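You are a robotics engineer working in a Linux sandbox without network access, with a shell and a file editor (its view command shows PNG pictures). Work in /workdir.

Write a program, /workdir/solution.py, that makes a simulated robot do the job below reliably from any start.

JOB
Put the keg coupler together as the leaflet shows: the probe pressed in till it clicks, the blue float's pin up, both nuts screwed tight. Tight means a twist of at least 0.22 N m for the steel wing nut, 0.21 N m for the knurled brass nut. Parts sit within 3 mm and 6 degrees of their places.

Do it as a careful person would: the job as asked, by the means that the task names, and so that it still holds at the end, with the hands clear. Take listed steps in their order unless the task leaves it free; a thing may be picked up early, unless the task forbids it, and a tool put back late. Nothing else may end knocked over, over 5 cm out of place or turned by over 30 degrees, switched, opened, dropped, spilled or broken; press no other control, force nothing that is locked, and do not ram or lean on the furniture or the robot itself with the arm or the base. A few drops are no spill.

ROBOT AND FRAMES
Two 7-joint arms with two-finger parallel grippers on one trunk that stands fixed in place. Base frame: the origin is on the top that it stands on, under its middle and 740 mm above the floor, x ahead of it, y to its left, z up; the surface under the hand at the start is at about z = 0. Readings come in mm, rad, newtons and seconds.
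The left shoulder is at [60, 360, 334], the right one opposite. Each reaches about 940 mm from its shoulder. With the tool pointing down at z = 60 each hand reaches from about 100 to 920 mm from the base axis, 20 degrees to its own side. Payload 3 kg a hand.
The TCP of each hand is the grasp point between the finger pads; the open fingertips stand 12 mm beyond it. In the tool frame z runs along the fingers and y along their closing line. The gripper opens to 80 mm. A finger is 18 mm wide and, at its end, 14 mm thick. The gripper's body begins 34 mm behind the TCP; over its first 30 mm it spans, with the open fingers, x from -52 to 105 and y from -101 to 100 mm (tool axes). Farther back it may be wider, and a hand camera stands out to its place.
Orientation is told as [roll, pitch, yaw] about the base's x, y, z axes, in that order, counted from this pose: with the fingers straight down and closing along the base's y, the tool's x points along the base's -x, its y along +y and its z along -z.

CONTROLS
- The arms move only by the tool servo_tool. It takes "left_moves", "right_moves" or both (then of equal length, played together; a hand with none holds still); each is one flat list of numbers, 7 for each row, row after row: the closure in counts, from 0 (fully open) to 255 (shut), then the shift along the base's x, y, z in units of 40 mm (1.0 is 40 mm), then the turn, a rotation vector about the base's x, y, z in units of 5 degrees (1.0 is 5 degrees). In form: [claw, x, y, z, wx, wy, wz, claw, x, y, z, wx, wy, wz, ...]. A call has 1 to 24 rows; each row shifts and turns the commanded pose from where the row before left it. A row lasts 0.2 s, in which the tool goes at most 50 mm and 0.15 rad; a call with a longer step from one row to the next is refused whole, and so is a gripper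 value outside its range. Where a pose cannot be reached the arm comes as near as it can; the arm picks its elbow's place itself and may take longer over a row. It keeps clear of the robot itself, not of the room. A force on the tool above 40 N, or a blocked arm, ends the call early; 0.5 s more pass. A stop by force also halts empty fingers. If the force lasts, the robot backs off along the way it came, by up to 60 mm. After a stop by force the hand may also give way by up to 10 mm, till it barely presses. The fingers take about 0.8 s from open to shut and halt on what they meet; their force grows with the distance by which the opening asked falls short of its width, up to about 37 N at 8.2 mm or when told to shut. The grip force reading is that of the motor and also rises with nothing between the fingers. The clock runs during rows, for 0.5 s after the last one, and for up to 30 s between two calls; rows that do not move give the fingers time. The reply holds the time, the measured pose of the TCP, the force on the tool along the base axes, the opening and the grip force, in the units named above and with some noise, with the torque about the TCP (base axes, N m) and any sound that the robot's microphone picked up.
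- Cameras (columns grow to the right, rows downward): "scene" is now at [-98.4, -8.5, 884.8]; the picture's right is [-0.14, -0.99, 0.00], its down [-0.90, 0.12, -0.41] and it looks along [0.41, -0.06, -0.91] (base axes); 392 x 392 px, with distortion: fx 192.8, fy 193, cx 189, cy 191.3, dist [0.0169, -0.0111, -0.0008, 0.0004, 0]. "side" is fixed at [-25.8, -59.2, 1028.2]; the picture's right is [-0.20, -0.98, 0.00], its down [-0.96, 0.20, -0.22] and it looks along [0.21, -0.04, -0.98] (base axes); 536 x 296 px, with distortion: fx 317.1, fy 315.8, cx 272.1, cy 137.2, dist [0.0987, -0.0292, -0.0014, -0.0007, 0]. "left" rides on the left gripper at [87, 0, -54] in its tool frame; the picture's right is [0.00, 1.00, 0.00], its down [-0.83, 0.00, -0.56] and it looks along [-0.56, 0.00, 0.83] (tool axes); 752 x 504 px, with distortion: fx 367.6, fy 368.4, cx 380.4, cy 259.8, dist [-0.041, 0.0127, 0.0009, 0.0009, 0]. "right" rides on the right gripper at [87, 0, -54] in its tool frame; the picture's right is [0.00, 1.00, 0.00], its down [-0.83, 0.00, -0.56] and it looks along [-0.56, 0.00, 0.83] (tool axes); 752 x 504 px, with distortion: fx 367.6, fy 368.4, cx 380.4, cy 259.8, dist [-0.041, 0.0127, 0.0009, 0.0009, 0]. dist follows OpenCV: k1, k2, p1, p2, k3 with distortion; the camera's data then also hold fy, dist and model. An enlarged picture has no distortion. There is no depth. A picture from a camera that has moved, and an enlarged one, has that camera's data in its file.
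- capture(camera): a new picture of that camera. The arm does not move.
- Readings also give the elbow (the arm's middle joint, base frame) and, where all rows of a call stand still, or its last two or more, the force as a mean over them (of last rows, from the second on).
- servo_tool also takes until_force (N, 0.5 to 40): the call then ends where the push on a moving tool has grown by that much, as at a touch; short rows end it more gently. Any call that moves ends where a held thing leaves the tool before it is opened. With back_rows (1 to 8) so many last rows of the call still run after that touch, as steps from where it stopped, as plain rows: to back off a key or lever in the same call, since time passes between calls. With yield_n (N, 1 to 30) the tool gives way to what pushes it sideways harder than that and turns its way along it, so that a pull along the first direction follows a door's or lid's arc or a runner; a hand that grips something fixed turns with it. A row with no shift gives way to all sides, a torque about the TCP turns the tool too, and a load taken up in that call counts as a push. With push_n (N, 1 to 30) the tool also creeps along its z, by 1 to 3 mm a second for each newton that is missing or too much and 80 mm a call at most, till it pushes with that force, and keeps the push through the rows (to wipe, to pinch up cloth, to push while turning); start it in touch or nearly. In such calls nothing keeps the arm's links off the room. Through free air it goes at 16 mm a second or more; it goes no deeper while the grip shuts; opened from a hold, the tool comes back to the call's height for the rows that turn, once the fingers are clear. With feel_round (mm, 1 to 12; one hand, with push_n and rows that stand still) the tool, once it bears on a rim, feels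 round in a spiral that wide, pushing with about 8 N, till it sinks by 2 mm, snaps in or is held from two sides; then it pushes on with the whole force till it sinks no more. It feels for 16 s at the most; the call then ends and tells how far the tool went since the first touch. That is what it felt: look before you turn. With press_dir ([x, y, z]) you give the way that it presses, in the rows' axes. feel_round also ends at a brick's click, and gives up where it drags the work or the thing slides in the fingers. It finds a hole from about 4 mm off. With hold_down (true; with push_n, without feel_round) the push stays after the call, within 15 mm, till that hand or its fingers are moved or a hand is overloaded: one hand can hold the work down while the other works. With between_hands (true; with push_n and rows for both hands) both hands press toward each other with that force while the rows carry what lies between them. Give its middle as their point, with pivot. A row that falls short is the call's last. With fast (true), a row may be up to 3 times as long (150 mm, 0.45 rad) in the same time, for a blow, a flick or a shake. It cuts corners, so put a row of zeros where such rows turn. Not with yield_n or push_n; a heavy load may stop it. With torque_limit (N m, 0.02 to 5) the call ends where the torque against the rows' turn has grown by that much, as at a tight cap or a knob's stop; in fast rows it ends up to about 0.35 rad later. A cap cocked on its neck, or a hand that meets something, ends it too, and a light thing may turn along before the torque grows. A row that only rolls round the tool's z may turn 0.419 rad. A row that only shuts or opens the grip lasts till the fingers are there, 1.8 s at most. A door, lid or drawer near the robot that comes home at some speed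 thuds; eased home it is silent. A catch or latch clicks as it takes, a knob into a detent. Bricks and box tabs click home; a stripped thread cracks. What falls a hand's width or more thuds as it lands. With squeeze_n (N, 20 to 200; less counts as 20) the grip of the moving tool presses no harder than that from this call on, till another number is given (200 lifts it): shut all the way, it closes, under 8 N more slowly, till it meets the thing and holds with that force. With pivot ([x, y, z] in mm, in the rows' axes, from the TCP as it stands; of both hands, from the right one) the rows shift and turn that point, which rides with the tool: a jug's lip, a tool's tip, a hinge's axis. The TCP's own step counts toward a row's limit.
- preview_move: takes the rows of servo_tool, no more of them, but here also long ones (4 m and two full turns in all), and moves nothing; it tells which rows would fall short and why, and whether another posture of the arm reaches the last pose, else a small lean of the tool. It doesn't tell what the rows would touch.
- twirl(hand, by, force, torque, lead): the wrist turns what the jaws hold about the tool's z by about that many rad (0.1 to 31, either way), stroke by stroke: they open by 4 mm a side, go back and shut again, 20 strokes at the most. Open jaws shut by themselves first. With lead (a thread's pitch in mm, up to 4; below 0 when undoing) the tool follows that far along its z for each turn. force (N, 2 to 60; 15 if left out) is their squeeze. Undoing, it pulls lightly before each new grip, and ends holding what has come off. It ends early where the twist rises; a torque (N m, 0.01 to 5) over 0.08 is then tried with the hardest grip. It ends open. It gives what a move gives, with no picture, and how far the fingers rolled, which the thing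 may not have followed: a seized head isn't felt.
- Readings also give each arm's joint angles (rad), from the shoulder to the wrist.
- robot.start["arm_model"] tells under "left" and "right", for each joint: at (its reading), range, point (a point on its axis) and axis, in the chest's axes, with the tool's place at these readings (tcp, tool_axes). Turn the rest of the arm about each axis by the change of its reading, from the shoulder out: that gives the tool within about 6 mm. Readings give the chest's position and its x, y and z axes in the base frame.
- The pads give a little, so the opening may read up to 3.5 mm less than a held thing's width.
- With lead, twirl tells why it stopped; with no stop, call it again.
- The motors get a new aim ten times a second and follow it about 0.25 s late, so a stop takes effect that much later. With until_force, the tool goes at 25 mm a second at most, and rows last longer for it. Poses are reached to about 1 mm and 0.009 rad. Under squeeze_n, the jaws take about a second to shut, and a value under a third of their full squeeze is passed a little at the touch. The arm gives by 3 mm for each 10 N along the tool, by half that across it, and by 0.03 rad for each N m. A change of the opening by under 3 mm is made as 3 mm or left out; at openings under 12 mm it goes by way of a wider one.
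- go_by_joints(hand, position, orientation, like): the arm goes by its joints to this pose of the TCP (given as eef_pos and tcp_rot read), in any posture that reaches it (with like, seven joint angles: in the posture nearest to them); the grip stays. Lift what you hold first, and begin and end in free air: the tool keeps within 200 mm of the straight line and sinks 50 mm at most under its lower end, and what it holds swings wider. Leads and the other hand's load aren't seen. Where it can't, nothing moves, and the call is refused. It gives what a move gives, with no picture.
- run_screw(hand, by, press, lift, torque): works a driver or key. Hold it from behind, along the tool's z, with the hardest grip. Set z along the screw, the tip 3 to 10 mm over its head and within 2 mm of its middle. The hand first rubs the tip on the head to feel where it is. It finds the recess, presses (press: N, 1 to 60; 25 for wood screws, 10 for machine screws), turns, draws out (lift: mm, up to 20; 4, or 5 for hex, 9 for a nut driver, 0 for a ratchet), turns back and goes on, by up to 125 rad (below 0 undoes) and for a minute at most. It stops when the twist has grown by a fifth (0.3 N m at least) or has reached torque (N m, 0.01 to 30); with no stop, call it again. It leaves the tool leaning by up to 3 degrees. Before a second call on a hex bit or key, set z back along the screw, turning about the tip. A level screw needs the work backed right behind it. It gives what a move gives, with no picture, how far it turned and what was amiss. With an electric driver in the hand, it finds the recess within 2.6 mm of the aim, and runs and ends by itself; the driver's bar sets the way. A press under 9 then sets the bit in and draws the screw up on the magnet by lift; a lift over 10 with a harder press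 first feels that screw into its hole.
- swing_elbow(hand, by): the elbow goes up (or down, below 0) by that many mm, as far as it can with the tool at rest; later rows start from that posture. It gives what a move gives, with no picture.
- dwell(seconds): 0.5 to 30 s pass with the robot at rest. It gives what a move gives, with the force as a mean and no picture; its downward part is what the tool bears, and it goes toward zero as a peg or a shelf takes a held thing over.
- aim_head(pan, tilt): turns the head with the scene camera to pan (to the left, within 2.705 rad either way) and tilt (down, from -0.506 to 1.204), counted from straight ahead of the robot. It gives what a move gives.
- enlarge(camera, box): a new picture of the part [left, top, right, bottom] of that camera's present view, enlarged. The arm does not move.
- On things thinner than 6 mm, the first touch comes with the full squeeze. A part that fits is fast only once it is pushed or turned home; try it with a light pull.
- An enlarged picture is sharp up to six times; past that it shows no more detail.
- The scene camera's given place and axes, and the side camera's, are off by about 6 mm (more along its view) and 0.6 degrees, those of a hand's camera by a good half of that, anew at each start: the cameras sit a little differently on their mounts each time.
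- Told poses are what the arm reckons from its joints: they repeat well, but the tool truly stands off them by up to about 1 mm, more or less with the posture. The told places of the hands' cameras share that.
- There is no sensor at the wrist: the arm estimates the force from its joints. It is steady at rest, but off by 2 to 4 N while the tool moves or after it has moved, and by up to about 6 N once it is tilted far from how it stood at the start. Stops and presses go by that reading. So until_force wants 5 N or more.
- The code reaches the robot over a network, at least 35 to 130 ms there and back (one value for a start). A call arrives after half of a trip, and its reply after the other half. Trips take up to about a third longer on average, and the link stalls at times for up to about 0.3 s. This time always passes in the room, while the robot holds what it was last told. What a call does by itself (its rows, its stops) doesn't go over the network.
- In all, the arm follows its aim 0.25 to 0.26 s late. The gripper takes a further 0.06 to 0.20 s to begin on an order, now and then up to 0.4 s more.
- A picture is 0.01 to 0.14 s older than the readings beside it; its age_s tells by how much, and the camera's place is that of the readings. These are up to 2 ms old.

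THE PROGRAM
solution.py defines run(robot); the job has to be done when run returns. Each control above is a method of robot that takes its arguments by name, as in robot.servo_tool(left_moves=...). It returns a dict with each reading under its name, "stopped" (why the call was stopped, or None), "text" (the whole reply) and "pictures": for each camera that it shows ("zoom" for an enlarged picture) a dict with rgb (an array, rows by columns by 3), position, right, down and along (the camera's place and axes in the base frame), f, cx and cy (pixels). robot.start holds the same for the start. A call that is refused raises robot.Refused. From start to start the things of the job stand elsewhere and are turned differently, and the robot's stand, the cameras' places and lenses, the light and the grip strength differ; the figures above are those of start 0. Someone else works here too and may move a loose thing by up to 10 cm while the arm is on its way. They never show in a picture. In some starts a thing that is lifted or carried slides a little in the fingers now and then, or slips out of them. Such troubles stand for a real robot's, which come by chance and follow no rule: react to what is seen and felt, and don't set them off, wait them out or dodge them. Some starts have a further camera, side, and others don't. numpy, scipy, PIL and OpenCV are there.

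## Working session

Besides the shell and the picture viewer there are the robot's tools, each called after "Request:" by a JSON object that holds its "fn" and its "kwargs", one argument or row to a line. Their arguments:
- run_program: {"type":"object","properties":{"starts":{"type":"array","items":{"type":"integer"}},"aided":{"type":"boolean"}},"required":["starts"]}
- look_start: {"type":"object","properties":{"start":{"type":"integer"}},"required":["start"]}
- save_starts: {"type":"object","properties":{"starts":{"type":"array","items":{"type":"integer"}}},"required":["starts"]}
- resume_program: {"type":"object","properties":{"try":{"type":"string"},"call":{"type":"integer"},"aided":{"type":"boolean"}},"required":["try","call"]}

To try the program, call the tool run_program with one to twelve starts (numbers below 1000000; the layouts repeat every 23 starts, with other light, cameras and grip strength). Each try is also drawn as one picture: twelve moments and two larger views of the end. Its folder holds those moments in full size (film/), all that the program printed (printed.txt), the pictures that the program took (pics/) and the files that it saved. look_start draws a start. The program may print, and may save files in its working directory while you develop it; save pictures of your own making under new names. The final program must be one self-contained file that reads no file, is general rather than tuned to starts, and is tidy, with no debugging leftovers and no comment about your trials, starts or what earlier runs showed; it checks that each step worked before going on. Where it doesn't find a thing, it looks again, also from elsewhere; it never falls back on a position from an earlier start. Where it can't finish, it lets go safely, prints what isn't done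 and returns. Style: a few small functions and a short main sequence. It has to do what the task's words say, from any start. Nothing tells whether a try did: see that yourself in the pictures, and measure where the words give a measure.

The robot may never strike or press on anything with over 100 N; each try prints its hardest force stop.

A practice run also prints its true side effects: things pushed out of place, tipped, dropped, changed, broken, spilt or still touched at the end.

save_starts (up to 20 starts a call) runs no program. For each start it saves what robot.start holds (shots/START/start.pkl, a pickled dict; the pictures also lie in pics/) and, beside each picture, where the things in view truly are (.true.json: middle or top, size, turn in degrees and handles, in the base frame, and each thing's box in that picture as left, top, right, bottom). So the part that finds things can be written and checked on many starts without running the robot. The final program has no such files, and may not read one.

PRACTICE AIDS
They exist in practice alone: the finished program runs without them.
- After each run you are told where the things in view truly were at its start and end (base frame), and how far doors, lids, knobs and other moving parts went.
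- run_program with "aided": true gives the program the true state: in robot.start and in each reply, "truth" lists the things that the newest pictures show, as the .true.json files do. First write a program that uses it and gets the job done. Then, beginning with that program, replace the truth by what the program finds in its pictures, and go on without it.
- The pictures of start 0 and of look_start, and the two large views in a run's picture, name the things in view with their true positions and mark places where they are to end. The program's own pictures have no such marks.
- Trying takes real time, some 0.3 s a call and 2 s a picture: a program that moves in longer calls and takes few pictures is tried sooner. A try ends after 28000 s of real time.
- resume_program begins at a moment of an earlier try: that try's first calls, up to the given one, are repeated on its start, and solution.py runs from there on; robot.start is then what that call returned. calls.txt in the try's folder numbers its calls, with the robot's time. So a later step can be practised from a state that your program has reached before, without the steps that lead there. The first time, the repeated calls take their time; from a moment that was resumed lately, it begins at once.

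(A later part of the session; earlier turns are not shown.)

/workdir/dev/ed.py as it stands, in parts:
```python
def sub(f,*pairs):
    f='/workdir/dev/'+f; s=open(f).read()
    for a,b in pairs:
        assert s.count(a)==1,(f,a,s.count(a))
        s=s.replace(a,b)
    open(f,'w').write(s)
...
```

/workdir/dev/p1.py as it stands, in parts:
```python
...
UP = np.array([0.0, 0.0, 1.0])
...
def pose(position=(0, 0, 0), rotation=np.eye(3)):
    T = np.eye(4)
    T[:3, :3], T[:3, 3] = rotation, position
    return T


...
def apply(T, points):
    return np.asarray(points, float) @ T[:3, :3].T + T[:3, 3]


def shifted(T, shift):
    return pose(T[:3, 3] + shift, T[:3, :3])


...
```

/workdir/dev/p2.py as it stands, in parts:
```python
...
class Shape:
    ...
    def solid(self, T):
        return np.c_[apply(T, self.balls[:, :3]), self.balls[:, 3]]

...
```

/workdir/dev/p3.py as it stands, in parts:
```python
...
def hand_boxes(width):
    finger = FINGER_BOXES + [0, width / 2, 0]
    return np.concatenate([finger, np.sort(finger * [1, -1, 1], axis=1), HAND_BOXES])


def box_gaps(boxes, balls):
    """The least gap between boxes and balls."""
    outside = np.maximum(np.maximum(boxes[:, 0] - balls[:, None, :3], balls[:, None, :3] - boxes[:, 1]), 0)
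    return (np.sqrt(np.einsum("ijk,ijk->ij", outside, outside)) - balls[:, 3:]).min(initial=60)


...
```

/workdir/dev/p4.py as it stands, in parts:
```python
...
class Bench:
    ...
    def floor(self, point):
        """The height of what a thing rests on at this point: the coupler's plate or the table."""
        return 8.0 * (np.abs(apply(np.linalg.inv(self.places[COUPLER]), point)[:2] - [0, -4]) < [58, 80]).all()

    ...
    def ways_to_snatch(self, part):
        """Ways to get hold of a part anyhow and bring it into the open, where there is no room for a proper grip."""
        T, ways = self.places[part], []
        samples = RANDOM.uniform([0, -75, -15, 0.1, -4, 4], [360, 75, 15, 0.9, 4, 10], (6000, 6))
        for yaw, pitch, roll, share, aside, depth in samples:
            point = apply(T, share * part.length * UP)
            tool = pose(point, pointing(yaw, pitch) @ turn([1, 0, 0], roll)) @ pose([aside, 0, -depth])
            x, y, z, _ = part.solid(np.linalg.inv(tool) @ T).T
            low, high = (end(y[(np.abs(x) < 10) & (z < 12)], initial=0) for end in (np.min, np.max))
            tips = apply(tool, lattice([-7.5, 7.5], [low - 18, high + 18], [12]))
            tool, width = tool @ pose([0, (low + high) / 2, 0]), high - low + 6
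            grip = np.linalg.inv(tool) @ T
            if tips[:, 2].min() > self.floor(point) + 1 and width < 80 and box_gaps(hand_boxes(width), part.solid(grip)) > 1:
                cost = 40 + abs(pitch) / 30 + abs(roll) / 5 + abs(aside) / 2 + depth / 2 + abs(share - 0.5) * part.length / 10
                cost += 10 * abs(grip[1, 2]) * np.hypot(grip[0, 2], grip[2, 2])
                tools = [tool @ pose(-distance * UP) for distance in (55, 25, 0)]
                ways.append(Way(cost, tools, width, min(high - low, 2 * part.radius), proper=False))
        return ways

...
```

```bash
cd /workdir/dev; cat p1.py p3.py
```

```text
"""Assembles the keg coupler as its leaflet shows.

The hand cameras are calibrated on the fingers, every part is found by fitting its outline to pictures, and every
move is checked against a model of the surroundings. Each part is measured again in the fingers and in its seat.
Lengths are in mm. A pose is a 4 x 4 matrix; a part's own z runs from its foot to its top.
"""
from collections import namedtuple
from itertools import cycle, product

import cv2
import numpy as np
from scipy.spatial.distance import cdist
from scipy.spatial.transform import Rotation

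UP = np.array([0.0, 0.0, 1.0])
RANDOM = np.random.default_rng(0)


class Trouble(Exception):
    """A step did not go as planned."""


# ---------------------------------------------------------------- geometry

def unit(v):
    return v / (np.linalg.norm(v, axis=-1, keepdims=True) + 1e-12)


def pose(position=(0, 0, 0), rotation=np.eye(3)):
    T = np.eye(4)
    T[:3, :3], T[:3, 3] = rotation, position
    return T


def turn(axis, degrees):
    return Rotation.from_rotvec(np.radians(degrees) * unit(np.asarray(axis, float))).as_matrix()


def apply(T, points):
    return np.asarray(points, float) @ T[:3, :3].T + T[:3, 3]


def shifted(T, shift):
    return pose(T[:3, 3] + shift, T[:3, :3])


def pointing(yaw, pitch=0.0):
    """Tool orientation: fingers down, pitched about their closing line, turned about the vertical."""
    return turn(UP, yaw) @ turn([0, 1, 0], pitch) @ np.diag([-1.0, 1.0, -1.0])


def spokes(angles):
    return np.c_[np.cos(angles), np.sin(angles), 0 * angles]


def dotted(a, b, step):
    count = int(np.linalg.norm(b - a) / step) + 1
    return a + (b - a) * (np.arange(count)[:, None] + 0.5) / count


def corners(low_high):
    return lattice(*np.transpose(low_high))


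def column(a, b, radius, step=15):
    """Balls (x, y, z, radius) along a line."""
    count = int(np.linalg.norm(np.subtract(b, a)) / step) + 2
    return np.c_[np.linspace(a, b, count), np.full(count, radius)]


def lattice(*axes):
    return np.stack(np.meshgrid(*axes), -1).reshape(-1, 3)


def turned(T, degrees, point, axis=UP):
    """The pose after a turn about an axis through a point."""
    return pose(point, turn(axis, degrees)) @ shifted(T, -point)


def spun(T, like, step=0.01):
    """The pose T, turned in steps about its own z till it is most like another."""
    spin = T[:3, :3].T @ like[:3, :3]
    degrees = np.degrees(np.arctan2(spin[1, 0] - spin[0, 1], spin[0, 0] + spin[1, 1]))
    return T @ pose(rotation=turn(UP, step * round(degrees / step)))


def heading(T, axis=0):
    """The direction of one of a pose's axes as seen from above, in degrees."""
    return np.degrees(np.arctan2(T[1, axis], T[0, axis]))


def tilt_of(T):
    return np.degrees(np.arccos(np.clip(T[2, 2], -1, 1)))

# ---------------------------------------------------------------- arms

CAMERA_MOUNT = pose([87, 0, -54], np.array([[0, 1, 0], [-0.8267, 0, -0.5626], [-0.5626, 0, 0.8267]]).T)
HAND_BOXES = np.array([                       # low and high corners in the tool frame
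    [[-21, -103, -135], [21, 103, -34]],      # body
    [[-52, -17, -85], [-21, 17, -45]],        # box on its back
    [[70, -16, -84], [108, 16, -47]],         # camera
    [[21, -6, -100], [70, 6, -72]],           # camera arm
    [[-45, -45, -290], [45, 45, -98]],        # wrist
    [[-25, -92, -175], [25, 92, -135]]], float)
FINGER_BOXES = np.array([[[-9, -1, -12], [9, 16, 9.5]], [[-6.5, -1, 9], [6.5, 16, 12]],
                         [[-11, 4, -34], [11, 27, -12]]], float)
MAST = np.vstack([column([0, 0, 70], [-170, 0, 850], 25, 25), column([-70, 0, 20], [0, 0, 20], 60, 35),
                  *[column([-30, y, 75], [58, y, 75], 22) for y in (-12, 12)]])
SIDE_WALL, BACK_WALL = 520, 700
PITCH = 1.81                                  # of both threads
PARKED = np.array([0, -0.9, 0, 2.1, 0, 1.95, -0.8])


def hand_boxes(width):
    finger = FINGER_BOXES + [0, width / 2, 0]
    return np.concatenate([finger, np.sort(finger * [1, -1, 1], axis=1), HAND_BOXES])


def box_gaps(boxes, balls):
    """The least gap between boxes and balls."""
    outside = np.maximum(np.maximum(boxes[:, 0] - balls[:, None, :3], balls[:, None, :3] - boxes[:, 1]), 0)
    return (np.sqrt(np.einsum("ijk,ijk->ij", outside, outside)) - balls[:, 3:]).min(initial=60)


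def hand_gaps(tools, width, balls, load=()):
    """For each tool pose, the least gap between the hand with its load and the balls, the table or the wall."""
    boxes, gaps = np.array([*hand_boxes(width), *load]), []
    middle, half = boxes.mean(1), np.ptp(boxes, axis=1) / 2
    for T in tools:
        local = np.c_[(balls[:, :3] - T[:3, 3]) @ T[:3, :3], balls[:, 3]]
        near = (np.abs(local[:, :3] - [28, 0, -115]) - local[:, 3:] < [140, 135, 225]).all(1)
        table = T[2, 3] + middle @ T[2, :3] - half @ np.abs(T[2, :3])
        wall = SIDE_WALL - T[1, 3] - middle @ T[1, :3] - half @ np.abs(T[1, :3])
        gaps.append(min(box_gaps(boxes, local[near]), wall.min(), table[6:].min(), 6 * table[:6].min() + 8))
    return np.array(gaps)


def stepped(postures, most):
    """The way through these postures, in steps in which no joint but the last turns by more than so many rad."""
    legs = [np.linspace(a, b, 2 + int(np.abs(b - a)[:6].max() / most))[1:] for a, b in zip(postures, postures[1:])]
    return np.vstack([postures[0], *legs])


class Chain:
    """Kinematics of one arm, for many postures at once."""

    def __init__(self, model, chest):
        self.rest, self.axes = np.array(model["at"]), unit(np.array(model["axis"]))
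        self.points = np.array(model["point"]) + chest
        self.low, self.high = (np.array(model["range"]) + [0.1, -0.1]).T
        axes = Rotation.from_matrix(np.array(model["tool_axes"]).T).as_matrix()
        self.tool = pose(np.array(model["tcp"]) + chest, axes)

    def forward(self, q):
        """Tool poses, and the joints' places and axes."""
        T, points, axes = np.tile(np.eye(4), (len(q), 1, 1)), [], []
        for point, axis, angle in zip(self.points, self.axes, (q - self.rest).T):
            points.append(T[:, :3, :3] @ point + T[:, :3, 3])
            axes.append(T[:, :3, :3] @ axis)
            T[:, :3, :3] = T[:, :3, :3] @ Rotation.from_rotvec(np.outer(angle, axis)).as_matrix()
            T[:, :3, 3] = points[-1] - T[:, :3, :3] @ point
        return T @ self.tool, np.stack(points, 1), np.stack(axes, 1)

    def inverse(self, tools, q, steps=30):
        """Postures near q for these tool poses, and whether they reach them."""
        for _ in range(steps):
            T, points, axes = self.forward(q)
            spin = Rotation.from_matrix(tools[:, :3, :3] @ T[:, :3, :3].transpose(0, 2, 1)).as_rotvec()
            error = np.c_[(tools - T)[:, :3, 3] / 300, spin]
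            J = np.concatenate([np.cross(axes, T[:, None, :3, 3] - points) / 300, axes], 2)
            J *= np.where((q <= self.low) | (q >= self.high), 0.3, 1.0)[..., None]
            step = (J @ np.linalg.solve(J.transpose(0, 2, 1) @ J + 0.002 * np.eye(6), error[..., None]))[..., 0]
            q = np.clip(q + step / np.maximum(1, 2 * np.abs(step).max(1, keepdims=True)), self.low, self.high)
        return q, np.linalg.norm(error, axis=1) < 0.004

    def strain(self, q):
        """A cost for postures near the joints' limits, or with a straight wrist or twisted arm."""
        room = np.minimum(q - self.low, self.high - q)
        return (np.maximum(0.4 - room, 0).sum(1) + np.maximum(0.4 - np.abs(q[:, 5]), 0)) * 3 + (q[:, [2, 4]] ** 2).sum(1) * 0.3

    def links(self, q):
        """Balls that cover the arm from the shoulder to the wrist."""
        _, points, axes = self.forward(q)
        shoulder, upper, elbow, wrist, hand = (points[:, j] for j in (1, 2, 3, 5, 6))
        balls = [(shoulder + axes[:, 1] * s, 85) for s in (-65, 65)] + [(shoulder + (upper - shoulder) * t, 72) for t in (0.6, 1)]
        balls += [(elbow + axes[:, 3] * s, 65) for s in (-50, 50)]
        balls += [(elbow + (wrist - elbow) * t, 70) for t in (0.25, 0.5)]
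        balls += [(elbow + (wrist - elbow) * t + axes[:, 5] * s, 52) for t in (0.75, 1.0) for s in (-65, 0, 65)]
        balls += [(hand, 50)]
        return np.stack([np.c_[centre, np.full(len(q), radius)] for centre, radius in balls], 1)

    def link_gaps(self, q, balls):
        links = self.links(q)[:, 2:]
        gaps = [(cdist(arm[:, :3], balls[:, :3]) - arm[:, 3:] - balls[:, 3]).min() for arm in links]
        walls = np.minimum([BACK_WALL, SIDE_WALL] - links[..., :2], links[..., 2:3]) - links[..., 3:]
        return np.minimum(gaps, walls.min((1, 2)))


class Hand:
    """One arm with its gripper and camera."""

    def __init__(self, robot, name):
        self.robot, self.name, self.side = robot, name, 1 if name == "left" else -1
        self.chain = Chain(robot.start["arm_model"][name], np.array(robot.start["chest position"]))
        self.foot = column([60, 360 * self.side, 0], [60, 360 * self.side, 330], 103, 55)
        self.lens, self.mount = robot.start["pictures"].get(name), CAMERA_MOUNT
        self.opening, self.part, self.grip, self.bias, self.refuge, self.trail = 80, None, None, None, None, []
        self.read(robot.start)

    def read(self, reply):
        angles = Rotation.from_euler("xyz", reply[self.name + "_tcp_rot"]).as_matrix()
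        self.tool = pose(reply[self.name + "_eef_pos"], angles @ pointing(0))
        self.q = np.array(reply[self.name + "_joint angles"])
        self.width, self.text = reply[self.name + "_width"], reply["text"]
        return reply["stopped"] or ""

    def holds(self):
        """Whether something may be between the fingers; their opening does not tell that of a soft part."""
        return self.width > self.opening + 3 or self.part is not None and self.part.soft

    def load(self):
        """The box round the held part, if there is one."""
        if self.part is None:
            return []
        balls = self.part.solid(self.grip)
        return [[(balls[:, :3] - balls[:, 3:]).min(0), (balls[:, :3] + balls[:, 3:]).max(0)]]

    def body(self, q):
        """The whole arm in a posture as balls, for the other arm to keep clear of."""
        hand = apply(self.chain.forward(q[None])[0][0], [*lattice([0], [-70, 0, 70], [-20, -90]), [80, 0, -65]])
        return np.vstack([self.foot, self.chain.links(q[None])[0], np.c_[hand, np.full(len(hand), 55)]])

    def move(self, shift=0 * UP, spin=0 * UP, step=30, rests=0, **limits):
        """Shifts and turns (a vector in degrees) in rows of at most step mm, then rests; tells what stopped it."""
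        claw, most = 255 * (1 - self.opening / 80), 20 if limits.get("fast") else 7
        count = int(min(24 - rests, np.ceil(max(np.linalg.norm(shift) / step, np.linalg.norm(spin) / most))))
        rows = [claw, *shift / 40 / max(count, 1), *spin / 5 / max(count, 1)] * count + [claw, 0, 0, 0, 0, 0, 0] * rests
        moves = {self.name + "_moves": [float(v) for v in rows or [claw, 0, 0, 0, 0, 0, 0]]}
        stopped = self.read(self.robot.servo_tool(**moves, **limits))
        expected = not count or "until_force" in limits or "torque_limit" in limits
        if stopped and ("left the tool" in stopped or not expected):
            raise Trouble(stopped)
        return stopped

    def servo(self, target, **options):
        """Moves straight from the measured pose to a target."""
        spin = Rotation.from_matrix(target[:3, :3] @ self.tool[:3, :3].T).as_rotvec(degrees=True)
        return self.move(target[:3, 3] - self.tool[:3, 3], spin, **options)

    def screw(self, degrees, **options):
        """Turns clockwise about the vertical and sinks by as much as a nut does."""
        return self.move(-degrees / 360 * PITCH * UP, -degrees * UP, **options)

    def withdraw(self):
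        """Leaves a narrow place the way the hand came in."""
        if self.refuge is not None and np.linalg.norm(self.refuge - self.tool[:3, 3]) > 4:
            self.servo(pose(self.refuge, self.tool[:3, :3]), step=10, rests=1)

    def open(self, width):
        self.opening = width
        if all(self.move(rests=2) for _ in range(3)):
            raise Trouble("the fingers are blocked")

    def picture(self, box=None):
        if box is None:
            return self.robot.capture(camera=self.name)["pictures"][self.name]
        return self.robot.enlarge(camera=self.name, box=[int(v) for v in box])["pictures"]["zoom"]

    def look(self, point=None, radius=0):
        """A view from the hand: the whole picture, or an enlarged one of a ball round a point."""
        camera, box, lens = self.tool @ self.mount, None, self.lens
        if point is not None:
            x, y, z = apply(np.linalg.inv(camera), point)
            half = np.clip(1.1 * lens["f"] * radius / z, 42, 250) * np.array([1.5, 1])
            centre = np.clip([lens["cx"] + lens["f"] * x / z, lens["cy"] + lens["f"] * y / z], half, [752, 504] - half)
            box = [*centre - half, *centre + half]
        return View(self.picture(box), camera, [apply(self.tool, cover) for cover in finger_covers(self.width)])

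    def calibrate(self):
        """Finds how the camera really sits on the hand, from the edges of the open fingers."""
        views = [View(self.picture(box), CAMERA_MOUNT) for box in ([20, 336, 271, 504], [490, 336, 741, 504])]
        finger = FINGER_EDGES + [0, self.width / 2, 0]
        fingers, across = Shape(lines=[*finger, *finger * [1, -1, 1]], step=0.7), np.arange(-8, 8.1, 0.5)
        starts = [pose(CAMERA_MOUNT[:3, 2] * along) for along in np.arange(-9, 9.1, 1.5)]
        starts = search(fingers, starts, lattice(across, across, [0]) @ CAMERA_MOUNT[:3, :3].T, views, 0.5)
        T, score = best_fit(fingers, starts[:3], views, np.diag([3, 3, 3, 0.005, 0.005, 0.005]))
        if score > 0.6:
            self.mount = np.linalg.inv(T) @ CAMERA_MOUNT

    def postures(self, tools, balls):
        """For each tool pose the best posture and its cost, which is infinite where there is none."""
        shoulders = (0.5, 0.2, 0), (0, 0.2, 0.7), (1.1, 0.2, -0.6), (0, -0.5, 0.8), (0.9, -0.6, 0), (0.3, -0.9, 1.2)
        seeds = [[*shoulder, 2.3, 0, 1.0, roll] for shoulder in shoulders for roll in (-2.2, 0.6)]
        q, reached = self.chain.inverse(np.repeat(tools, len(seeds), 0), np.tile(seeds, (len(tools), 1)))
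        gaps = np.full(len(q), -1.0)
        if reached.any():
            gaps[reached] = self.chain.link_gaps(q[reached], balls)
        cost = self.chain.strain(q) + np.maximum(60 - gaps, 0) / 12 + np.linalg.norm(q - self.q, axis=1) / 4
        cost = np.where(gaps > 5, cost, np.inf).reshape(len(tools), -1)
        return q.reshape(len(tools), -1, 7)[np.arange(len(tools)), cost.argmin(1)], cost.min(1)

    def gaps(self, q, balls):
        """For each posture the least gap round the arm with its load, and the tool's height."""
        tools = self.chain.forward(q)[0]
        at_hand = hand_gaps(tools, self.width, np.vstack([balls, self.foot]), self.load())
        return np.minimum(at_hand, self.chain.link_gaps(q, balls)), tools[:, 2, 3]

    def route(self, start, goal, balls, direct):
        """Postures that lead to the goal through free air; ways are grown from both ends till two meet.

        The longer the search takes, the wider it spreads and the less room it asks for. The last resort is to go back
        along the previous route first.
        """
        def free(a, b, spread):
            for count in (4, 2 + int(np.abs(b - a).max() * 20)):
                q = np.linspace(a, b, count)
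                room, heights = self.gaps(q, balls)
                needed = (end_gaps - 1 + 40 * np.abs(q[:, None] - ends).max(2)).min(1, initial=35 - 25 * spread)
                if (room < needed).any() or heights.min() < low or heights.max() > high + 700 * spread:
                    return False
            return True

        ends, trees = np.array([start, goal]), ([[start]], [[goal]])
        end_gaps, end_heights = self.gaps(ends, balls)
        low, high = end_heights.min() - 10, end_heights.max()
        if direct and free(*ends, 0.2):
            return [goal]
        for spread in np.linspace(0.15, 0.9, 900):
            via = start + (goal - start) * RANDOM.random() + spread * RANDOM.normal(size=7)
            via, met = np.clip(via, self.chain.low, self.chain.high), []
            for tree in trees:
                way = min(tree, key=lambda way: np.linalg.norm(way[-1] - via) + len(way) / 2)
                if free(way[-1], via, spread):
                    tree.append(way + [via])
                    met.append(way)
            if len(met) == 2:
                return [*met[0][1:], via, *met[1][::-1]]
        if start is self.q and self.trail and all(free(a, b, 1.3) for a, b in zip([start, *self.trail], self.trail)):
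            return self.trail + self.route(self.trail[-1], goal, balls, direct)
        raise Trouble("no free way for the %s arm" % self.name)

    def lowered(self, stops, balls):
        """These postures with the hand as low as there is room for, so that a part that slips out does not fall far."""
        tools = self.chain.forward(stops)[0]
        heights, sinking = tools[:, 2, 3].copy(), np.pad(np.ones(len(stops) - 2, bool), 1)
        for level in np.arange(heights.max(), heights[[0, -1]].min(), -10):
            tools[:, 2, 3] = np.minimum(heights, level)
            q, reached = self.chain.inverse(tools, stops, 5)
            blocked = (heights > level) & ~(reached & (self.gaps(q, balls)[0] > 30) & (np.abs(q - stops).max(1) < 0.15))
            sinking &= np.convolve(blocked, [1, 1, 1])[1:-1] == 0
            stops = np.where(sinking[:, None], q, stops)
        return stops

    def travel(self, target, goal, balls):
        """Goes by the joints to a tool pose in the given posture, by another route where the robot refuses one.

        A part is carried slowly and low.
        """
        for refusals in range(5):
            stops, self.refuge = [self.q, *self.route(self.q, goal, balls, direct=not refusals)], None
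            if self.part and not refusals:
                stops = self.lowered(stepped(stops, 0.08), balls)
            stops = stepped(stops, 0.12 if self.part else 0.9)
            try:
                for q, T in zip(stops[1:], [*self.chain.forward(stops)[0][1:-1], target]):
                    angles = Rotation.from_matrix(T[:3, :3] @ pointing(0).T).as_euler("xyz")
                    if self.read(self.robot.go_by_joints(hand=self.name, position=T[:3, 3].tolist(),
                                                         orientation=angles.tolist(), like=q.tolist())):
                        raise Trouble("the %s arm was stopped on its way" % self.name)
            except self.robot.Refused:
                continue
            self.refuge, self.trail = target[:3, 3], list(stops[-2::-1])
            return
        raise Trouble("the robot finds no way for the %s arm" % self.name)
```

```bash
cd /workdir/dev; cat p2.py p2b.py; cat e_push2.py; cat par
```

```text
# ---------------------------------------------------------------- seeing

# Hues as logs of red over green and of green over blue, their spread, the most green, and how much a white glint counts.
Colour = namedtuple("Colour", "hues spread brightest glare", defaults=(9, 0))


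def edge_map(image):
    """Each pixel's edge as a vector at twice the edge's angle, and its strength."""
    gx, gy = (cv2.Scharr(image, -1, dx, 1 - dx) / 32 for dx in (1, 0))
    xx, yy, xy = (cv2.transform(a * b, np.full((1, 3), 1 / 3)) for a, b in ((gx, gx), (gy, gy), (gx, gy)))
    strength = np.sqrt(xx + yy) + 1e-6
    return np.dstack([(xx - yy) / strength, 2 * xy / strength]), strength


def likeness(logs, colour):
    """How near log colours come to a colour."""
    red, green, blue = np.moveaxis(logs, -1, 0)
    apart = np.min([(red - green - a) ** 2 + (green - blue - b) ** 2 for a, b in colour.hues], 0)
    hue = np.exp(apart / (-2 * colour.spread ** 2))
    return np.maximum(hue / (1 + np.exp(6 * (green - colour.brightest))), np.float32(colour.glare) * (green > 5.42))


class View:
    """A picture with its camera and its edges; what lies behind the covers (boxes' corners) is left out."""

    def __init__(self, picture, camera, covers=()):
        K = np.array([[picture["f"], 0, picture["cx"]], [0, picture.get("fy", picture["f"]), picture["cy"]], [0, 0, 1]])
        rgb = cv2.undistort(picture["rgb"], K, np.array(picture.get("dist", [0] * 5), float))
        self.eye, self.matrix = camera[:3, 3], K @ np.linalg.inv(camera)[:3]
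        self.logs = cv2.GaussianBlur(np.log(rgb.astype(np.float32) + 20), (0, 0), 0.7)
        self.edges, strength = edge_map(self.logs)
        self.focal, self.faint = picture["f"], 1.5 * np.median(strength) + 0.004
        self.open = np.pad(np.ones(np.subtract(strength.shape, 10), np.float32), 5)
        for cover in covers:
            cv2.fillConvexPoly(self.open, cv2.convexHull(np.int32(self.project(cover))), 0)
        self.lines = self.edges * (self.open / (strength + self.faint))[..., None]

    def project(self, points):
        scaled = points @ self.matrix[:, :3].T + self.matrix[:, 3]
        return scaled[..., :2] / np.maximum(scaled[..., 2:], 1)

    def sample(self, image, points):
        return cv2.remap(image, self.project(points).astype(np.float32), None, cv2.INTER_LINEAR)

    def shows(self, points):
        return self.sample(self.open, points[None])[0] > 0.5

    def nearest_edges(self, points, tangents, reach):
        """For points on lines: the direction across, how far along it an edge lies, and how clear that is."""
        normals, pixels = unit(np.cross(tangents, points - self.eye)), self.project(points)
        tx, ty = unit(self.project(points + tangents / 10) - pixels).T
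        size = 0.1 / (np.abs(((self.project(points + normals / 10) - pixels) * np.c_[-ty, tx]).sum(1)) + 1e-6)
        spread = max(reach / np.median(size), 1.0)
        steps = np.arange(-int(2 * spread) - 2, int(2 * spread) + 3)
        edges = self.sample(self.edges, points[:, None] + np.outer(size, steps)[..., None] * normals[:, None])
        profile = (edges * np.c_[ty * ty - tx * tx, -2 * tx * ty][:, None]).sum(2)
        before, here, after = profile[:, :-2], profile[:, 1:-1], profile[:, 2:]
        clear = (here > np.maximum(np.maximum(before, after), 0)) * here ** 2 / (here ** 2 + self.faint ** 2)
        place = steps[1:-1] + np.clip((after - before) / (4 * here - 2 * before - 2 * after + 1e-9), -1, 1)
        clear *= np.exp(-(place / spread) ** 2 / 2)
        best = np.arange(len(points)), (clear * np.abs(here) ** 0.2).argmax(1)
        return normals, place[best] * size, clear[best]


class Shape:
    """A turned body, given by its profile of (radius, height) points, with further rings and lines on it."""

    def __init__(self, profile=((0, 0), (0, 1)), rings=(), lines=(), balls=(), colour=None, core=None, step=0.8):
        profile, self.colour, self.round = np.array(profile, float), colour, not len(lines)
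        self.radius, self.length = profile.max(0)
        self.centre = (profile[:, 1].min() + self.length) / 2 * UP
        skin = [spokes(np.linspace(0, 2 * np.pi, 3 + int(r / step), endpoint=False)) * r + z * UP
                for a, b in zip(profile, profile[1:]) for r, z in [a, *dotted(a, b, 6 * step)[1:]]]
        self.balls = np.vstack([np.pad(np.vstack(skin), [(0, 0), (0, 1)]), *balls])
        self.size = (np.linalg.norm(self.balls[:, :3] - self.centre, axis=1) + self.balls[:, 3]).max()
        inside = np.zeros((int(self.length * 10) + 20, int(self.radius * 10) + 10), np.uint8)
        cv2.fillPoly(inside, [np.int32(np.round(profile * 10) + [0, 10])], 1)
        self.inside = cv2.erode(inside, np.ones((5, 5))) > 0
        sides = np.diff(profile, axis=0)
        bends = (unit(sides) * np.roll(unit(sides), 1, axis=0)).sum(1) < 0.9
        edges = []
        for radius, height in [*profile[:-1][bends & (profile[:-1, 0] > 0)], *rings]:
            out = spokes(np.linspace(0, 2 * np.pi, 8 + int(5 * radius / step), endpoint=False))
            edges.append(np.stack([out * radius + height * UP, np.cross(UP, out)], 1))
        for line in lines:
            for a, b in zip(np.array(line[:-1], float), np.array(line[1:], float)):
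                edges.append([[point, unit(b - a)] for point in dotted(a, b, step)])
        self.edges = np.concatenate(edges)
        self.flanks = np.array([[*point, side[0] / side[1]] for corner, side in zip(profile, sides)
                                if side[1] > 0.5 and corner[0] > 0
                                for point in dotted(corner, corner + side, step)]).reshape(-1, 3)
        if core is None and colour:
            z, r = RANDOM.permutation(np.argwhere(self.inside))[:40].T / 10
            core = spokes(np.arange(40) * 2.4) * 0.7 * r[:, None] + np.outer(z - 1, UP)
        self.core, self.crown = core, self

    def middle(self, T):
        return apply(T, self.centre)

    def solid(self, T):
        return np.c_[apply(T, self.balls[:, :3]), self.balls[:, 3]]

    def outline(self, T, eye):
        """The points and directions of the edges that an eye sees of this shape at pose T; those in line count once."""
        eye, (r, z, slope), edges = (eye - T[:3, 3]) @ T[:3, :3], self.flanks.T, [self.edges]
        cosine = (r + slope * (eye[2] - z)) / (np.hypot(*eye[:2]) + 1e-6)
        for side in (-1, 1):
            out = spokes(np.arctan2(eye[1], eye[0]) + side * np.arccos(np.clip(cosine, -1, 1)))
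            limb = np.stack([out * r[:, None] + np.outer(z, UP), unit(out * slope[:, None] + UP)], 1)
            edges.append(limb[np.abs(cosine) < 1])
        points, tangents = np.concatenate(edges).transpose(1, 0, 2)
        ways = np.arange(0.7, self.length + 2 * self.radius, 0.7 + self.length / 50)
        rays = points[:, None] + unit(eye - points)[:, None] * ways[:, None]
        rows = np.clip(rays[..., 2] * 10 + 10.5, 0, len(self.inside) - 1).astype(int)
        columns = np.minimum(np.hypot(rays[..., 0], rays[..., 1]) * 10 + 0.5, self.inside.shape[1] - 1).astype(int)
        seen = np.flatnonzero(~self.inside[rows, columns].any(1))
        cells = np.round(unit(points[seen] - eye) * np.linalg.norm(eye) / 0.6) @ [1, 1e3, 1e6]
        seen = seen[np.sort(np.unique(cells, return_index=True)[1])]
        return apply(T, points[seen]), tangents[seen] @ T[:3, :3].T

    def painted(self, T, views):
        """How much of the shape at pose T shows its colour."""
        if self.colour is None:
            return 1.0
        core = apply(T, self.core)
        marks = [likeness(view.sample(view.logs, core[None])[0], self.colour)[view.shows(core)] for view in views]
        return np.concatenate([[0], *marks]).mean()


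def fit(shape, T, views, freedom, reach=1.5):
    """Moves the pose till the outline lies on the views' edges; also tells which share of it then does.

    Each row of freedom is a shift and a turn about the shape's middle by which the pose may be off.
    """
    freedom, moved, share = np.array(freedom, float), np.zeros(len(freedom)), 0.0
    for reach in np.geomspace(reach, 0.1, 9):
        middle, found = shape.middle(T), [np.zeros((0, 8))]
        for view in views:
            points, tangents = shape.outline(T, view.eye)
            shown = view.shows(points)
            if shown.any():
                normals, offsets, clear = view.nearest_edges(points[shown], tangents[shown], reach)
                found.append(np.c_[normals, np.cross(points[shown] - middle, normals), offsets, clear])
        found = np.vstack(found)
        if len(found) < 12:
            return T, 0.0
        J, offsets, clear, step = found[:, :6] @ freedom.T, found[:, 6], found[:, 7], 0 * moved
        noise = np.median(np.abs(offsets[clear >= np.median(clear)])) + 0.03
        for scale in (3, 1.5, 1):
            weights = clear / ((scale * noise) ** 2 + (offsets - J @ step) ** 2) / 10
            step = np.linalg.solve((J.T * weights) @ J + np.eye(len(step)), (J.T * weights) @ offsets - moved)
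        moved, (shift, spin), share = moved + step, (step @ freedom).reshape(2, 3), clear.sum() / (len(clear) + 10)
        T = pose(middle + shift, Rotation.from_rotvec(spin).as_matrix()) @ shifted(T, -middle)
    return T, share


def best_fit(shape, starts, views, freedom, reach=1.5):
    """Of the fits from these poses the one that shows best in outline and colour, and its score."""
    fits = [fit(shape, T, views, freedom, reach) for T in starts]
    return max(((T, share * shape.painted(T, views) ** 0.5) for T, share in fits), key=lambda found: found[1])


def search(shape, starts, shifts, views, step):
    """These poses, each at the shift (they are step mm apart) where its outline meets most edges; the best first."""
    scores = np.zeros((len(starts), len(shifts)))
    for view in views:
        blur = 0.5 * step * view.focal / np.linalg.norm(shape.middle(starts[0]) - view.eye)
        lines = cv2.GaussianBlur(view.lines, (0, 0), blur)
        for score, T in zip(scores, starts):
            points, tangents = (a[np.linspace(0, len(a) - 1, 120).astype(int)] for a in shape.outline(T, view.eye))
            tx, ty = unit(view.project(points + tangents / 10) - view.project(points)).T
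            found = view.sample(lines, points + shifts[:, None]).reshape(len(shifts), -1)
            score += found @ np.c_[ty * ty - tx * tx, -2 * tx * ty].ravel()
    return [shifted(starts[k], shifts[scores[k].argmax()]) for k in np.argsort(-scores.max(1))]


def locate(shape, T, views, span):
    """A resting part's pose within span mm of a guess, however it is turned, and a score of how well it shows."""
    upright, across = abs(T[2, 2]) > 0.95, np.linspace(-span, span, 21)
    rolled = [T @ pose(rotation=turn(UP, roll)) for roll in ([0] if upright or shape.round else range(-26, 27, 13))]
    starts = [turned(R, yaw, shape.middle(T)) for R in rolled for yaw in range(0, 360, 360 if upright and shape.round else 6)]
    starts = search(shape, starts, lattice(across, across, [0]), views, span / 10)[:6]
    freedom = np.diag([3, 3, 1 if views[1:] else 0.01, 0, 0, 0.1] if upright else [3, 3, 3, 0.05, 0.05, 0.1])
    return best_fit(shape, [T, *starts], views, freedom, 1 + span / 15)


class Overview:
    """Several views laid over each other as seen from above, level by level."""

    def __init__(self, views, low=(-130, -470), high=(620, 510), step=1.5):
        self.views, self.low, self.step, self.levels = views, low, step, {}
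        self.grid = np.dstack(np.meshgrid(*(np.arange(a, b, step) for a, b in zip(low, high)), [0.0]))

    def outside(self, T, x, y):
        return (np.abs(apply(np.linalg.inv(T), self.grid))[..., :2] > [x, y]).any(-1)

    def away(self, point, distance):
        return np.linalg.norm(self.grid[..., :2] - point[:2], axis=-1) > distance

    def level(self, z, colour):
        """The views' mean edges at height z, or how like and how unlike a colour they are."""
        if (z, colour) not in self.levels:
            total, count = 0, 0.4
            for view in self.views:
                warp = view.matrix @ [[self.step, 0, self.low[0]], [0, self.step, self.low[1]], [0, 0, z], [0, 0, 1]]
                logs, shown = (cv2.warpPerspective(image, warp, self.grid.shape[1::-1], flags=cv2.WARP_INVERSE_MAP + 1)
                               for image in (view.logs, view.open))
                if colour:
                    marks = np.abs(likeness(logs, colour) - np.float32([0, 1])[:, None, None])
                else:
                    edges, strength = edge_map(logs)
                    marks = cv2.GaussianBlur(edges / (strength + 0.04)[..., None], (0, 0), 0.7).transpose(2, 0, 1)
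                total, count = total + marks * shown, count + shown
            self.levels[z, colour] = np.ascontiguousarray(total / count)
        return self.levels[z, colour]

    def match(self, points, weights, colour=None):
        """The weighted mean of the levels at these points, for each shift of them across the table."""
        total = np.zeros(self.grid.shape[:2], np.float32)
        for (x, y, z), weight in zip(np.round(points / [self.step, self.step, 2]).astype(int), weights.tolist()):
            (rows, to_rows), (columns, to_columns) = (
                [slice(max(d, 0), max(size + min(d, 0), 0)) for d in (shift, -shift)]
                for shift, size in zip((y, x), total.shape))
            for marks, factor in zip(self.level(2 * z, colour), weight):
                total[to_rows, to_columns] += marks[rows, columns] * factor
        return total / len(points)

    def guesses(self, shape, rests, count, free=True):
        """The poses at which the shape, in one of its ways to rest, best matches in outline and colour."""
        scores = []
        for T in rests:
            points, tangents = shape.outline(T, 5000 * UP)
            flat = np.flatnonzero(np.abs(tangents[:, 2]) < 0.95)
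            chosen = flat[np.linspace(0, len(flat) - 1, 60).astype(int)]
            tx, ty = unit(tangents[chosen, :2]).T
            scores.append(free * (self.match(points[chosen], np.c_[ty * ty - tx * tx, -2 * tx * ty]).clip(0) + 0.06))
            if shape.colour:
                ways, middle = spokes(np.arange(25) * np.pi / 12), shape.middle(T)
                rim = points[(points @ ways.T).argmax(0)] * [1, 1, 0] + 7 * ways + middle[2] * UP
                rim = np.vstack([dotted(a, b, 2) for a, b in zip(rim, rim[1:])])
                samples = np.vstack([apply(T, shape.core[:12]), rim[np.arange(12) * len(rim) // 12]])
                scores[-1] *= (self.match(samples, np.repeat([[2, 0], [0, 1.4]], 12, 0), shape.colour) - 0.6).clip(0) ** 2
        scores, found, apart = np.array(scores), [], int(max(10, shape.length / 4, shape.radius) / self.step)
        for _ in range(count):
            k, y, x = np.unravel_index(scores.argmax(), scores.shape)
            found.append(shifted(rests[k], self.grid[y, x]))
            alike = [abs(T[2, 2] - rests[k][2, 2]) < 0.2 for T in rests]
            scores[alike, max(y - apart, 0):y + apart + 1, max(x - apart, 0):x + apart + 1] = -1
        return found


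# ---------------------------------------------------------------- the things

GREY, BLACK = Colour(((0.06, 0.05),), 0.14), Colour(((0.04, 0.03),), 0.16, brightest=4.6)
BLUE, RED = Colour(((-0.2, -0.33),), 0.19), Colour(((0.9, 0.08),), 0.25)
BRASS = Colour(((0.25, 0.65), (0.47, 0.88)), 0.2, glare=0.6)    # the second hue is where it mirrors the wood


class Part(Shape):
    """A part to be fitted. It rests at one of its tilts, or upright in a holder with its foot at the socket height.

    Holds are the places on its axis where it can be gripped, as (height, width, cost); depth tells how far past the
    TCP such a place comes to lie. Once the part is fitted only its crown shows, from the sunk height up.
    """

    def __init__(self, name, profile, holds, depth, tilts, socket=None, sunk=0, soft=False, **looks):
        super().__init__(profile, **looks)
        self.name, self.holds, self.depth, self.tilts, self.socket, self.soft = name, holds, depth, tilts, socket, soft
        if sunk:
            self.crown = Shape(np.maximum(profile, [0, sunk]), colour=self.colour)

    def bottom(self, T):
        return (self.solid(T) @ [0, 0, 1, -1]).min()

    def resting(self, tilt):
        """Poses on the table at this tilt, with the middle over the origin."""
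        T = pose(rotation=turn([0, 1, 0], tilt))
        T = shifted(T, -self.middle(T) * [1, 1, 0] - self.bottom(T) * UP)
        count = 1 if self.round and tilt % 180 == 0 else 12 + int(self.length / 2.5)
        return [turned(T, yaw, 0 * UP) for yaw in np.arange(count) * 360 / count]


def box(x, y, z, middle=(0, 0)):
    return [(middle[0] + x * a, middle[1] + y * b, z) for a, b in ((1, 1), (-1, 1), (-1, -1), (1, -1), (1, 1))]


def circle(radius, centre):
    return spokes(np.linspace(0, 2 * np.pi, 25)) * radius + centre


def slab(low, high, radius):
    """Balls that fill a level rectangle."""
    inner = [np.linspace(a + radius, b - radius, int((b - a) / 7)) for a, b in zip(low[:2], high)]
    return np.pad(lattice(*inner, low[2:]), [(0, 0), (0, 1)], constant_values=radius)


def finger_covers(width):
    pad = corners([[-9, width / 2, -6.5], [9, width / 2 + 14.5, 11]])
    shank = np.vstack([corners([[-10, 8, -8], [10, 15, -6]]), corners([[-11, 22, -34], [11, 32, -34]])]) + [0, width / 2, 0]
    return [part * [1, side, 1] for part in (pad, shank) for side in (1, -1)]


FINGER_EDGES = np.array([
    [[7, 0.5, 10.3], [7, 7.8, 10.52]], [[8.85, 9.49, 4], [8.85, 9.47, -6]], [[9.05, 14.22, 4], [8.95, 14.37, -6]],
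    [[9.27, 17.15, -9.23], [10.4, 24.41, -21.76]], [[7.7, 8.04, -6.65], [-7.8, 8.04, -6.65]],
    [[-9.11, 8.85, -7.95], [-9.6, 12.62, -14.55]], [[-9, 0.42, -5.93], [-9, 7.21, -6.12]],
    [[-8.67, 0.02, -1.5], [-8.7, 0.08, -6]]])
PROBE = Part("steel probe",
             [(0, 8), (4, 8), (4, 0), (8.5, 0), (10, 1.5), (10, 56), (14, 56), (14, 62), (11, 62), (11.1, 83.4), (10.1, 84),
              (9.6, 82.8), (9.6, 81.7), (7, 81.7), (6.3, 80.8), (6.3, 60), (0, 60)],
             holds=[(73, 22, 0), (81, 22, 2), (59, 28, 3), (45, 20, 7), (33, 20, 8), (21, 20, 9), (9, 20, 10)],
             depth=3, tilts=(86, 0), sunk=56, rings=[(10.1, z) for z in (13, 15, 39, 41)], colour=GREY, step=1.2)
FLOAT = Part("blue float", [(0, 0), (4, 0), (5.7, 2.7), (5.7, 19), (3.2, 23.1), (3.2, 26), (0, 26)],
             holds=[(16, 11.4, 0), (8, 11.4, 9)], depth=5, tilts=(0, 90), colour=BLUE)
FLOAT.crown = Shape([(0, 29), (6.3, 29), (6.3, 31), (0, 31)], colour=BLUE)    # the probe's mouth, blue once the float is in
SEAL = Part("black seal", [(5.3, 0), (9, 0), (9, 5), (5.3, 5), (4.5, 4.2), (4.5, 0.8), (5.3, 0)],
            holds=[(2.5, 18, 0)], depth=11.6, tilts=(0,), socket=25, soft=True, colour=BLACK,
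            core=spokes(np.arange(24) * 2.4) * 7 + 4.5 * UP)
STEEL_TAIL = Part("steel hose tail",
                  [(3, 0), (4, 0), (4, 3.9), (9.8, 3.9), (9.8, 6.9), (4.4, 6.9), (4.4, 23), (5, 23), (4.1, 30), (5, 30),
                   (4.1, 37), (5, 37), (4.1, 44), (3, 44), (3, 0)],
                  holds=[(30, 10, 0), (38, 10, 2), (5, 19.6, 9)], depth=3, tilts=(98, 180), socket=21, sunk=3.9, colour=GREY)
WING_NUT = Part("steel wing nut",
                [(11.5, 0), (14, 0), (15, 0.8), (15, 16.5), (14, 17.5), (5.6, 17.5), (5.6, 14.8), (11.5, 14.8), (11.5, 0)],
                holds=[(11, 30, 0)], depth=7, tilts=(0, 180, 90),
                lines=[[(2.2 * b, y * a, z) for y, z in ((15.5, 16.5), (23.5, 20.5), (27, 20.5), (28.4, 18), (26.6, 6.3),
                                                         (22.3, 4.6), (15.5, 3))] for a in (1, -1) for b in (1, -1)],
                balls=[column([0, 17 * a, z], [0, 26 * a, z], 2.5, 4) for z in (7, 12, 18) for a in (1, -1)], colour=GREY)
VALVE = Part("red valve",
             [(0, 0), (2.5, 0), (5.8, 7), (5.8, 15), (9.5, 15), (9.5, 20), (5.2, 20), (4.5, 19.4), (4.5, 13), (0, 13)],
             holds=[(17.5, 19, 0), (9, 11.6, 9)], depth=9, tilts=(0, 180, 65), sunk=15, soft=True, colour=RED,
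             core=spokes(np.arange(24) * 2.4) * np.tile([[7.3], [7.3], [3]], (8, 1)) + np.outer([17.5, 17.5, 9] * 8, UP))
BRASS_TAIL = Part("brass hose tail",
                  [(2.6, 0), (4, 0), (4, 4), (9.8, 4), (9.8, 7), (4, 7), (4, 16.5), (4.6, 16.5), (3.7, 23.5), (4.6, 23.5),
                   (3.7, 30.5), (4.6, 30.5), (3.7, 37.5), (2.6, 37.5), (2.6, 0)],
                  holds=[(25, 9.2, 0), (32, 9.2, 2), (5, 19.6, 9)], depth=3, tilts=(100, 180), socket=21, sunk=4, colour=BRASS)
BRASS_NUT = Part("knurled brass nut",
                 [(12.7, 0), (14.5, 0), (15.5, 1), (15.5, 19), (14.5, 20), (5.2, 20), (5.2, 17), (11.7, 17), (11.7, 1),
                  (12.7, 0)],
                 holds=[(12, 31, 0)], depth=7, tilts=(0, 180, 90), colour=BRASS)
PARTS = [PROBE, FLOAT, SEAL, STEEL_TAIL, WING_NUT, VALVE, BRASS_TAIL, BRASS_NUT]
BORE = Shape([(10.5, 74), (19, 74), (19, 94.3), (17.5, 96), (11.5, 96), (10.5, 94.6), (10.5, 74)], colour=GREY)
PORT = Shape([(6.3, 66), (12.6, 66), (12.6, 72), (10.8, 72), (10.8, 88.5), (10.2, 90), (7.4, 90), (6.3, 89), (6.3, 66)],
             colour=GREY)
Seat = namedtuple("Seat", "socket base height home", defaults=(None,))    # heights of the foot: put in, and made fast
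SEATS = {PROBE: Seat(BORE, BORE, 41.5, 40), FLOAT: Seat(BORE, PROBE, 90), SEAL: Seat(BORE, PROBE, 122),
         STEEL_TAIL: Seat(BORE, SEAL, 123), WING_NUT: Seat(BORE, STEEL_TAIL, 121, 115.5), VALVE: Seat(PORT, PORT, 75),
         BRASS_TAIL: Seat(PORT, VALVE, 91), BRASS_NUT: Seat(PORT, BRASS_TAIL, 87.5, 82)}
COUPLER = Shape([(0, 8), (33, 8), (33, 30), (19, 40), (19, 94.8), (17.8, 96), (11.6, 96), (10.5, 95), (10.5, 60), (0, 60)],
                lines=[box(58, 80, 8, (0, -4)), circle(10.2, (0, -60, 90)), circle(6.8, (0, -60, 90))],
                balls=[slab([-58, -84, 5], [58, 76, 5], 3), column([0, 45, 81], [0, 108, 74], 11.5, 6),
                       column([0, -20, 52], [0, -60, 52], 10, 6), column([0, -60, 52], [0, -60, 79], 12.5, 4),
                       column([-20, 0, 62], [-48, 0, 62], 11, 6),
                       *[column([x, 25, 78], end, 6, 5) for x in (-23, 23) for end in ([x, -13, 82], [0, 42, 81])]],
                colour=GREY, core=np.array(box(45, 65, 8)[:4] * 3), step=2)
HOLDERS = [Shape(lines=[box(75, 25, 14)], balls=[slab([-75, -25, 12], [75, 25, 12], 2), slab([-75, -25, 5], [75, 25, 5], 2)],
                 colour=GREY, core=np.vstack([box(x, 16, 14)[:4] for x in (60, 35, 10)]), step=2) for _ in range(2)]
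POST = Shape([(0, 0), (21, 0), (21, 300), (0, 300)], lines=[box(34, 35, 0)],
             balls=[column([0, 0, 0], [0, 0, 900], 25)], colour=GREY, step=4)
LEAFLET = Shape(lines=[[(56, -210, 265), (-93, -210, 1), (-93, 210, 1), (56, 210, 265)]],
                balls=[column([-83, y, 0], [66, y, 260], 14) for y in range(-200, 201, 20)],
                colour=GREY, core=lattice([-82], np.linspace(-190, 190, 12), [20]), step=5)
__name__='x'; exec(open('/workdir/dev/e_tight.py').read())
for s in map(int,sys.argv[1:]):
    out=[]; t=time.time(); bad=pickle.load(open('/tmp/bad%d.pkl'%s,'rb'))
    for b,p,T,tilt,k in cases(s):
        if (PARTS.index(p),k) not in bad: continue
        d=(p.middle(T)-b.places[BORE][:3,3])[:2]
        if np.hypot(*d)<36: continue
        t1=time.time(); W=b.ways_to_snatch(p); c,h,w,q=b.plan(b.hands,W,p); B=p.solid(T); th=b.things(p)
        g=(cdist(B[:,:3],th[:,:3])-th[:,3]).min()
        out.append('%s%d %s g%.0f n%d G%.0f'%(p.name.split()[-1],tilt,d.round(),g,len(W),c)+(' s%d'%np.degrees(np.arcsin(abs(w.tools[-1][:3,1]@T[:3,2]))) if h else ''))
    print(s,round(time.time()-t),' | '.join(out),flush=True)
#!/bin/bash
export OMP_NUM_THREADS=1; (python3 $1 0 2 4 6 8 10 12 14 16 18 20 22 > /tmp/a.txt 2>&1 &  python3 $1 1 3 5 7 9 11 13 15 17 19 21 > /tmp/b.txt 2>&1; wait); sort -n -s /tmp/a.txt /tmp/b.txt
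```

```bash
cd /workdir/dev; cat ed.py; cp p4.py old/p4_pre_rise.py; python3 - <<'E'
from ed import sub
sub('p4.py',
("""            tool, width = tool @ pose([0, (low + high) / 2, 0]), high - low + 6
            grip = np.linalg.inv(tool) @ T
            if tips[:, 2].min() > self.floor(point) + 1 and width < 80 and box_gaps(hand_boxes(width), part.solid(grip)) > 1:
                cost = 40 + abs(pitch) / 30 + abs(roll) / 5 + abs(aside) / 2 + depth / 2 + abs(share - 0.5) * part.length / 10
""",
"""            rise, width = max(self.floor(point) + 1 - tips[:, 2].min(), 0), high - low + 6
            tool = shifted(tool @ pose([0, (low + high) / 2, 0]), rise * UP)
            grip = np.linalg.inv(tool) @ T
            aside, _, depth = np.abs(apply(grip, share * part.length * UP))
            if aside < 6 and depth < 11 and width < 80 and box_gaps(hand_boxes(width), part.solid(grip)) > 1:
                cost = 40 + abs(pitch) / 30 + abs(roll) / 5 + aside / 2 + depth / 2 + abs(share - 0.5) * part.length / 10
"""))
E
./mk; ls /tmp/bad*.pkl | wc -l; time ./par e_push2.py
```

```text
def sub(f,*pairs):
    f='/workdir/dev/'+f; s=open(f).read()
    for a,b in pairs:
        assert s.count(a)==1,(f,a,s.count(a))
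        s=s.replace(a,b)
    open(f,'w').write(s)
def between(f,a,b,new):
    f='/workdir/dev/'+f; s=open(f).read(); i=s.index(a); j=s.index(b,i) if b else len(s)
    open(f,'w').write(s[:i]+new+s[j:])
23
0 20 probe86 [95. 10.] g7 n3435 G62 s62 | seal0 [ -1. -40.] g-0 n170 Ginf | nut0 [64. 41.] g-2 n1614 Ginf | tail100 [-143. -259.] g7 n3487 G52 s79 | nut0 [ 44. -20.] g-0 n4007 Ginf
1 20 float90 [-49.  79.] g-2 n1533 G59 s66 | seal0 [-189.  193.] g-1 n170 Ginf | valve65 [  60. -119.] g21 n2816 G53 s57 | tail100 [-174.  -77.] g4 n3455 G51 s73 | tail100 [ 79. -97.] g1 n3417 G58 s64 | nut180 [ 68. -61.] g-1 n3968 Ginf
2 21 seal0 [-41.  80.] g-2 n186 Ginf | tail98 [29. 26.] g0 n3415 Ginf | nut0 [ 75. -19.] g2 n1655 G59 s1 | valve65 [-24. -31.] g0 n2811 Ginf | valve65 [-50. -88.] g-2 n2754 G65 s44
3 9 nut0 [ 3. 88.] g-1 n1696 G65 s5 | valve65 [-36.  47.] g2 n2834 G59 s53
4 9 float0 [26. 46.] g0 n4986 G68 s7 | seal0 [  -6. -105.] g6 n179 Ginf
5 5 nut180 [  7. -41.] g2 n2379 Ginf
6 13 float90 [ 44. -15.] g1 n2195 G65 s64 | seal0 [-175.   98.] g-1 n186 Ginf | valve180 [28. 83.] g-2 n3902 G56 s1
7 6 seal0 [21. 43.] g-1 n181 Ginf | tail98 [ -59. -243.] g-1 n3403 G55 s53 | tail98 [-72. -35.] g5 n3351 G52 s81
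8 7 float90 [ 9. 44.] g0 n2182 Ginf | nut0 [173.  26.] g-1 n1642 Ginf
9 2 tail100 [-132. -263.] g10 n3463 G52 s75
10 10 tail98 [-20.  75.] g0 n4954 G56 s78 | nut180 [29. 49.] g2 n2377 G62 s9
11 30 probe86 [41.  9.] g1 n3461 G63 s46 | float90 [-29.  78.] g-1 n1369 G65 s14 | tail98 [-208. -193.] g5 n3429 Ginf | nut0 [46.  1.] g-1 n1603 Ginf | valve65 [-62.  -1.] g-2 n2755 Ginf | tail100 [-140. -206.] g-0 n3487 G56 s54 | tail100 [ 45. -28.] g-0 n3703 Ginf
12 17 float90 [-34.  97.] g14 n2150 G65 s68 | float90 [-9. 37.] g-1 n2153 Ginf | seal0 [79. 28.] g6 n194 Ginf | tail180 [21. 52.] g-1 n5670 G68 s10
13 10 float90 [ 33. -22.] g-0 n2190 G69 s57 | tail98 [48. 28.] g0 n3402 G62 s68
14 5 float90 [-83.  31.] g19 n2160 G52 s80 | nut0 [ -6. -95.] g-2 n1597 G54 s3
15 7 tail100 [72.  1.] g2 n3452 Ginf
16 19 probe86 [79. 12.] g-3 n3444 G57 s69 | float0 [  5. -42.] g-1 n4873 Ginf | tail98 [47. 81.] g-2 n3158 G57 s79 | nut180 [191.  47.] g2 n3999 Ginf
17 5 nut180 [40.  3.] g2 n2371 G65 s13
18 6 float90 [-143.  258.] g6 n2204 G53 s82 | valve65 [ 21. -95.] g-1 n2787 G57 s4
19 7 tail98 [-64. -50.] g-1 n3186 G55 s62 | nut0 [-0. 39.] g0 n1623 Ginf
20 17 float90 [47. 27.] g0 n2163 G64 s56 | nut0 [ 39. -27.] g-0 n1640 Ginf | tail100 [-199. -186.] g-1 n3501 Ginf | tail100 [19. 43.] g1 n3399 Ginf
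21 9 nut0 [-10. -43.] g-1 n1627 Ginf | valve65 [-25.  32.] g0 n2804 Ginf
22 0 
real	2m23.919s
user	4m9.425s
sys	0m0.333s
```

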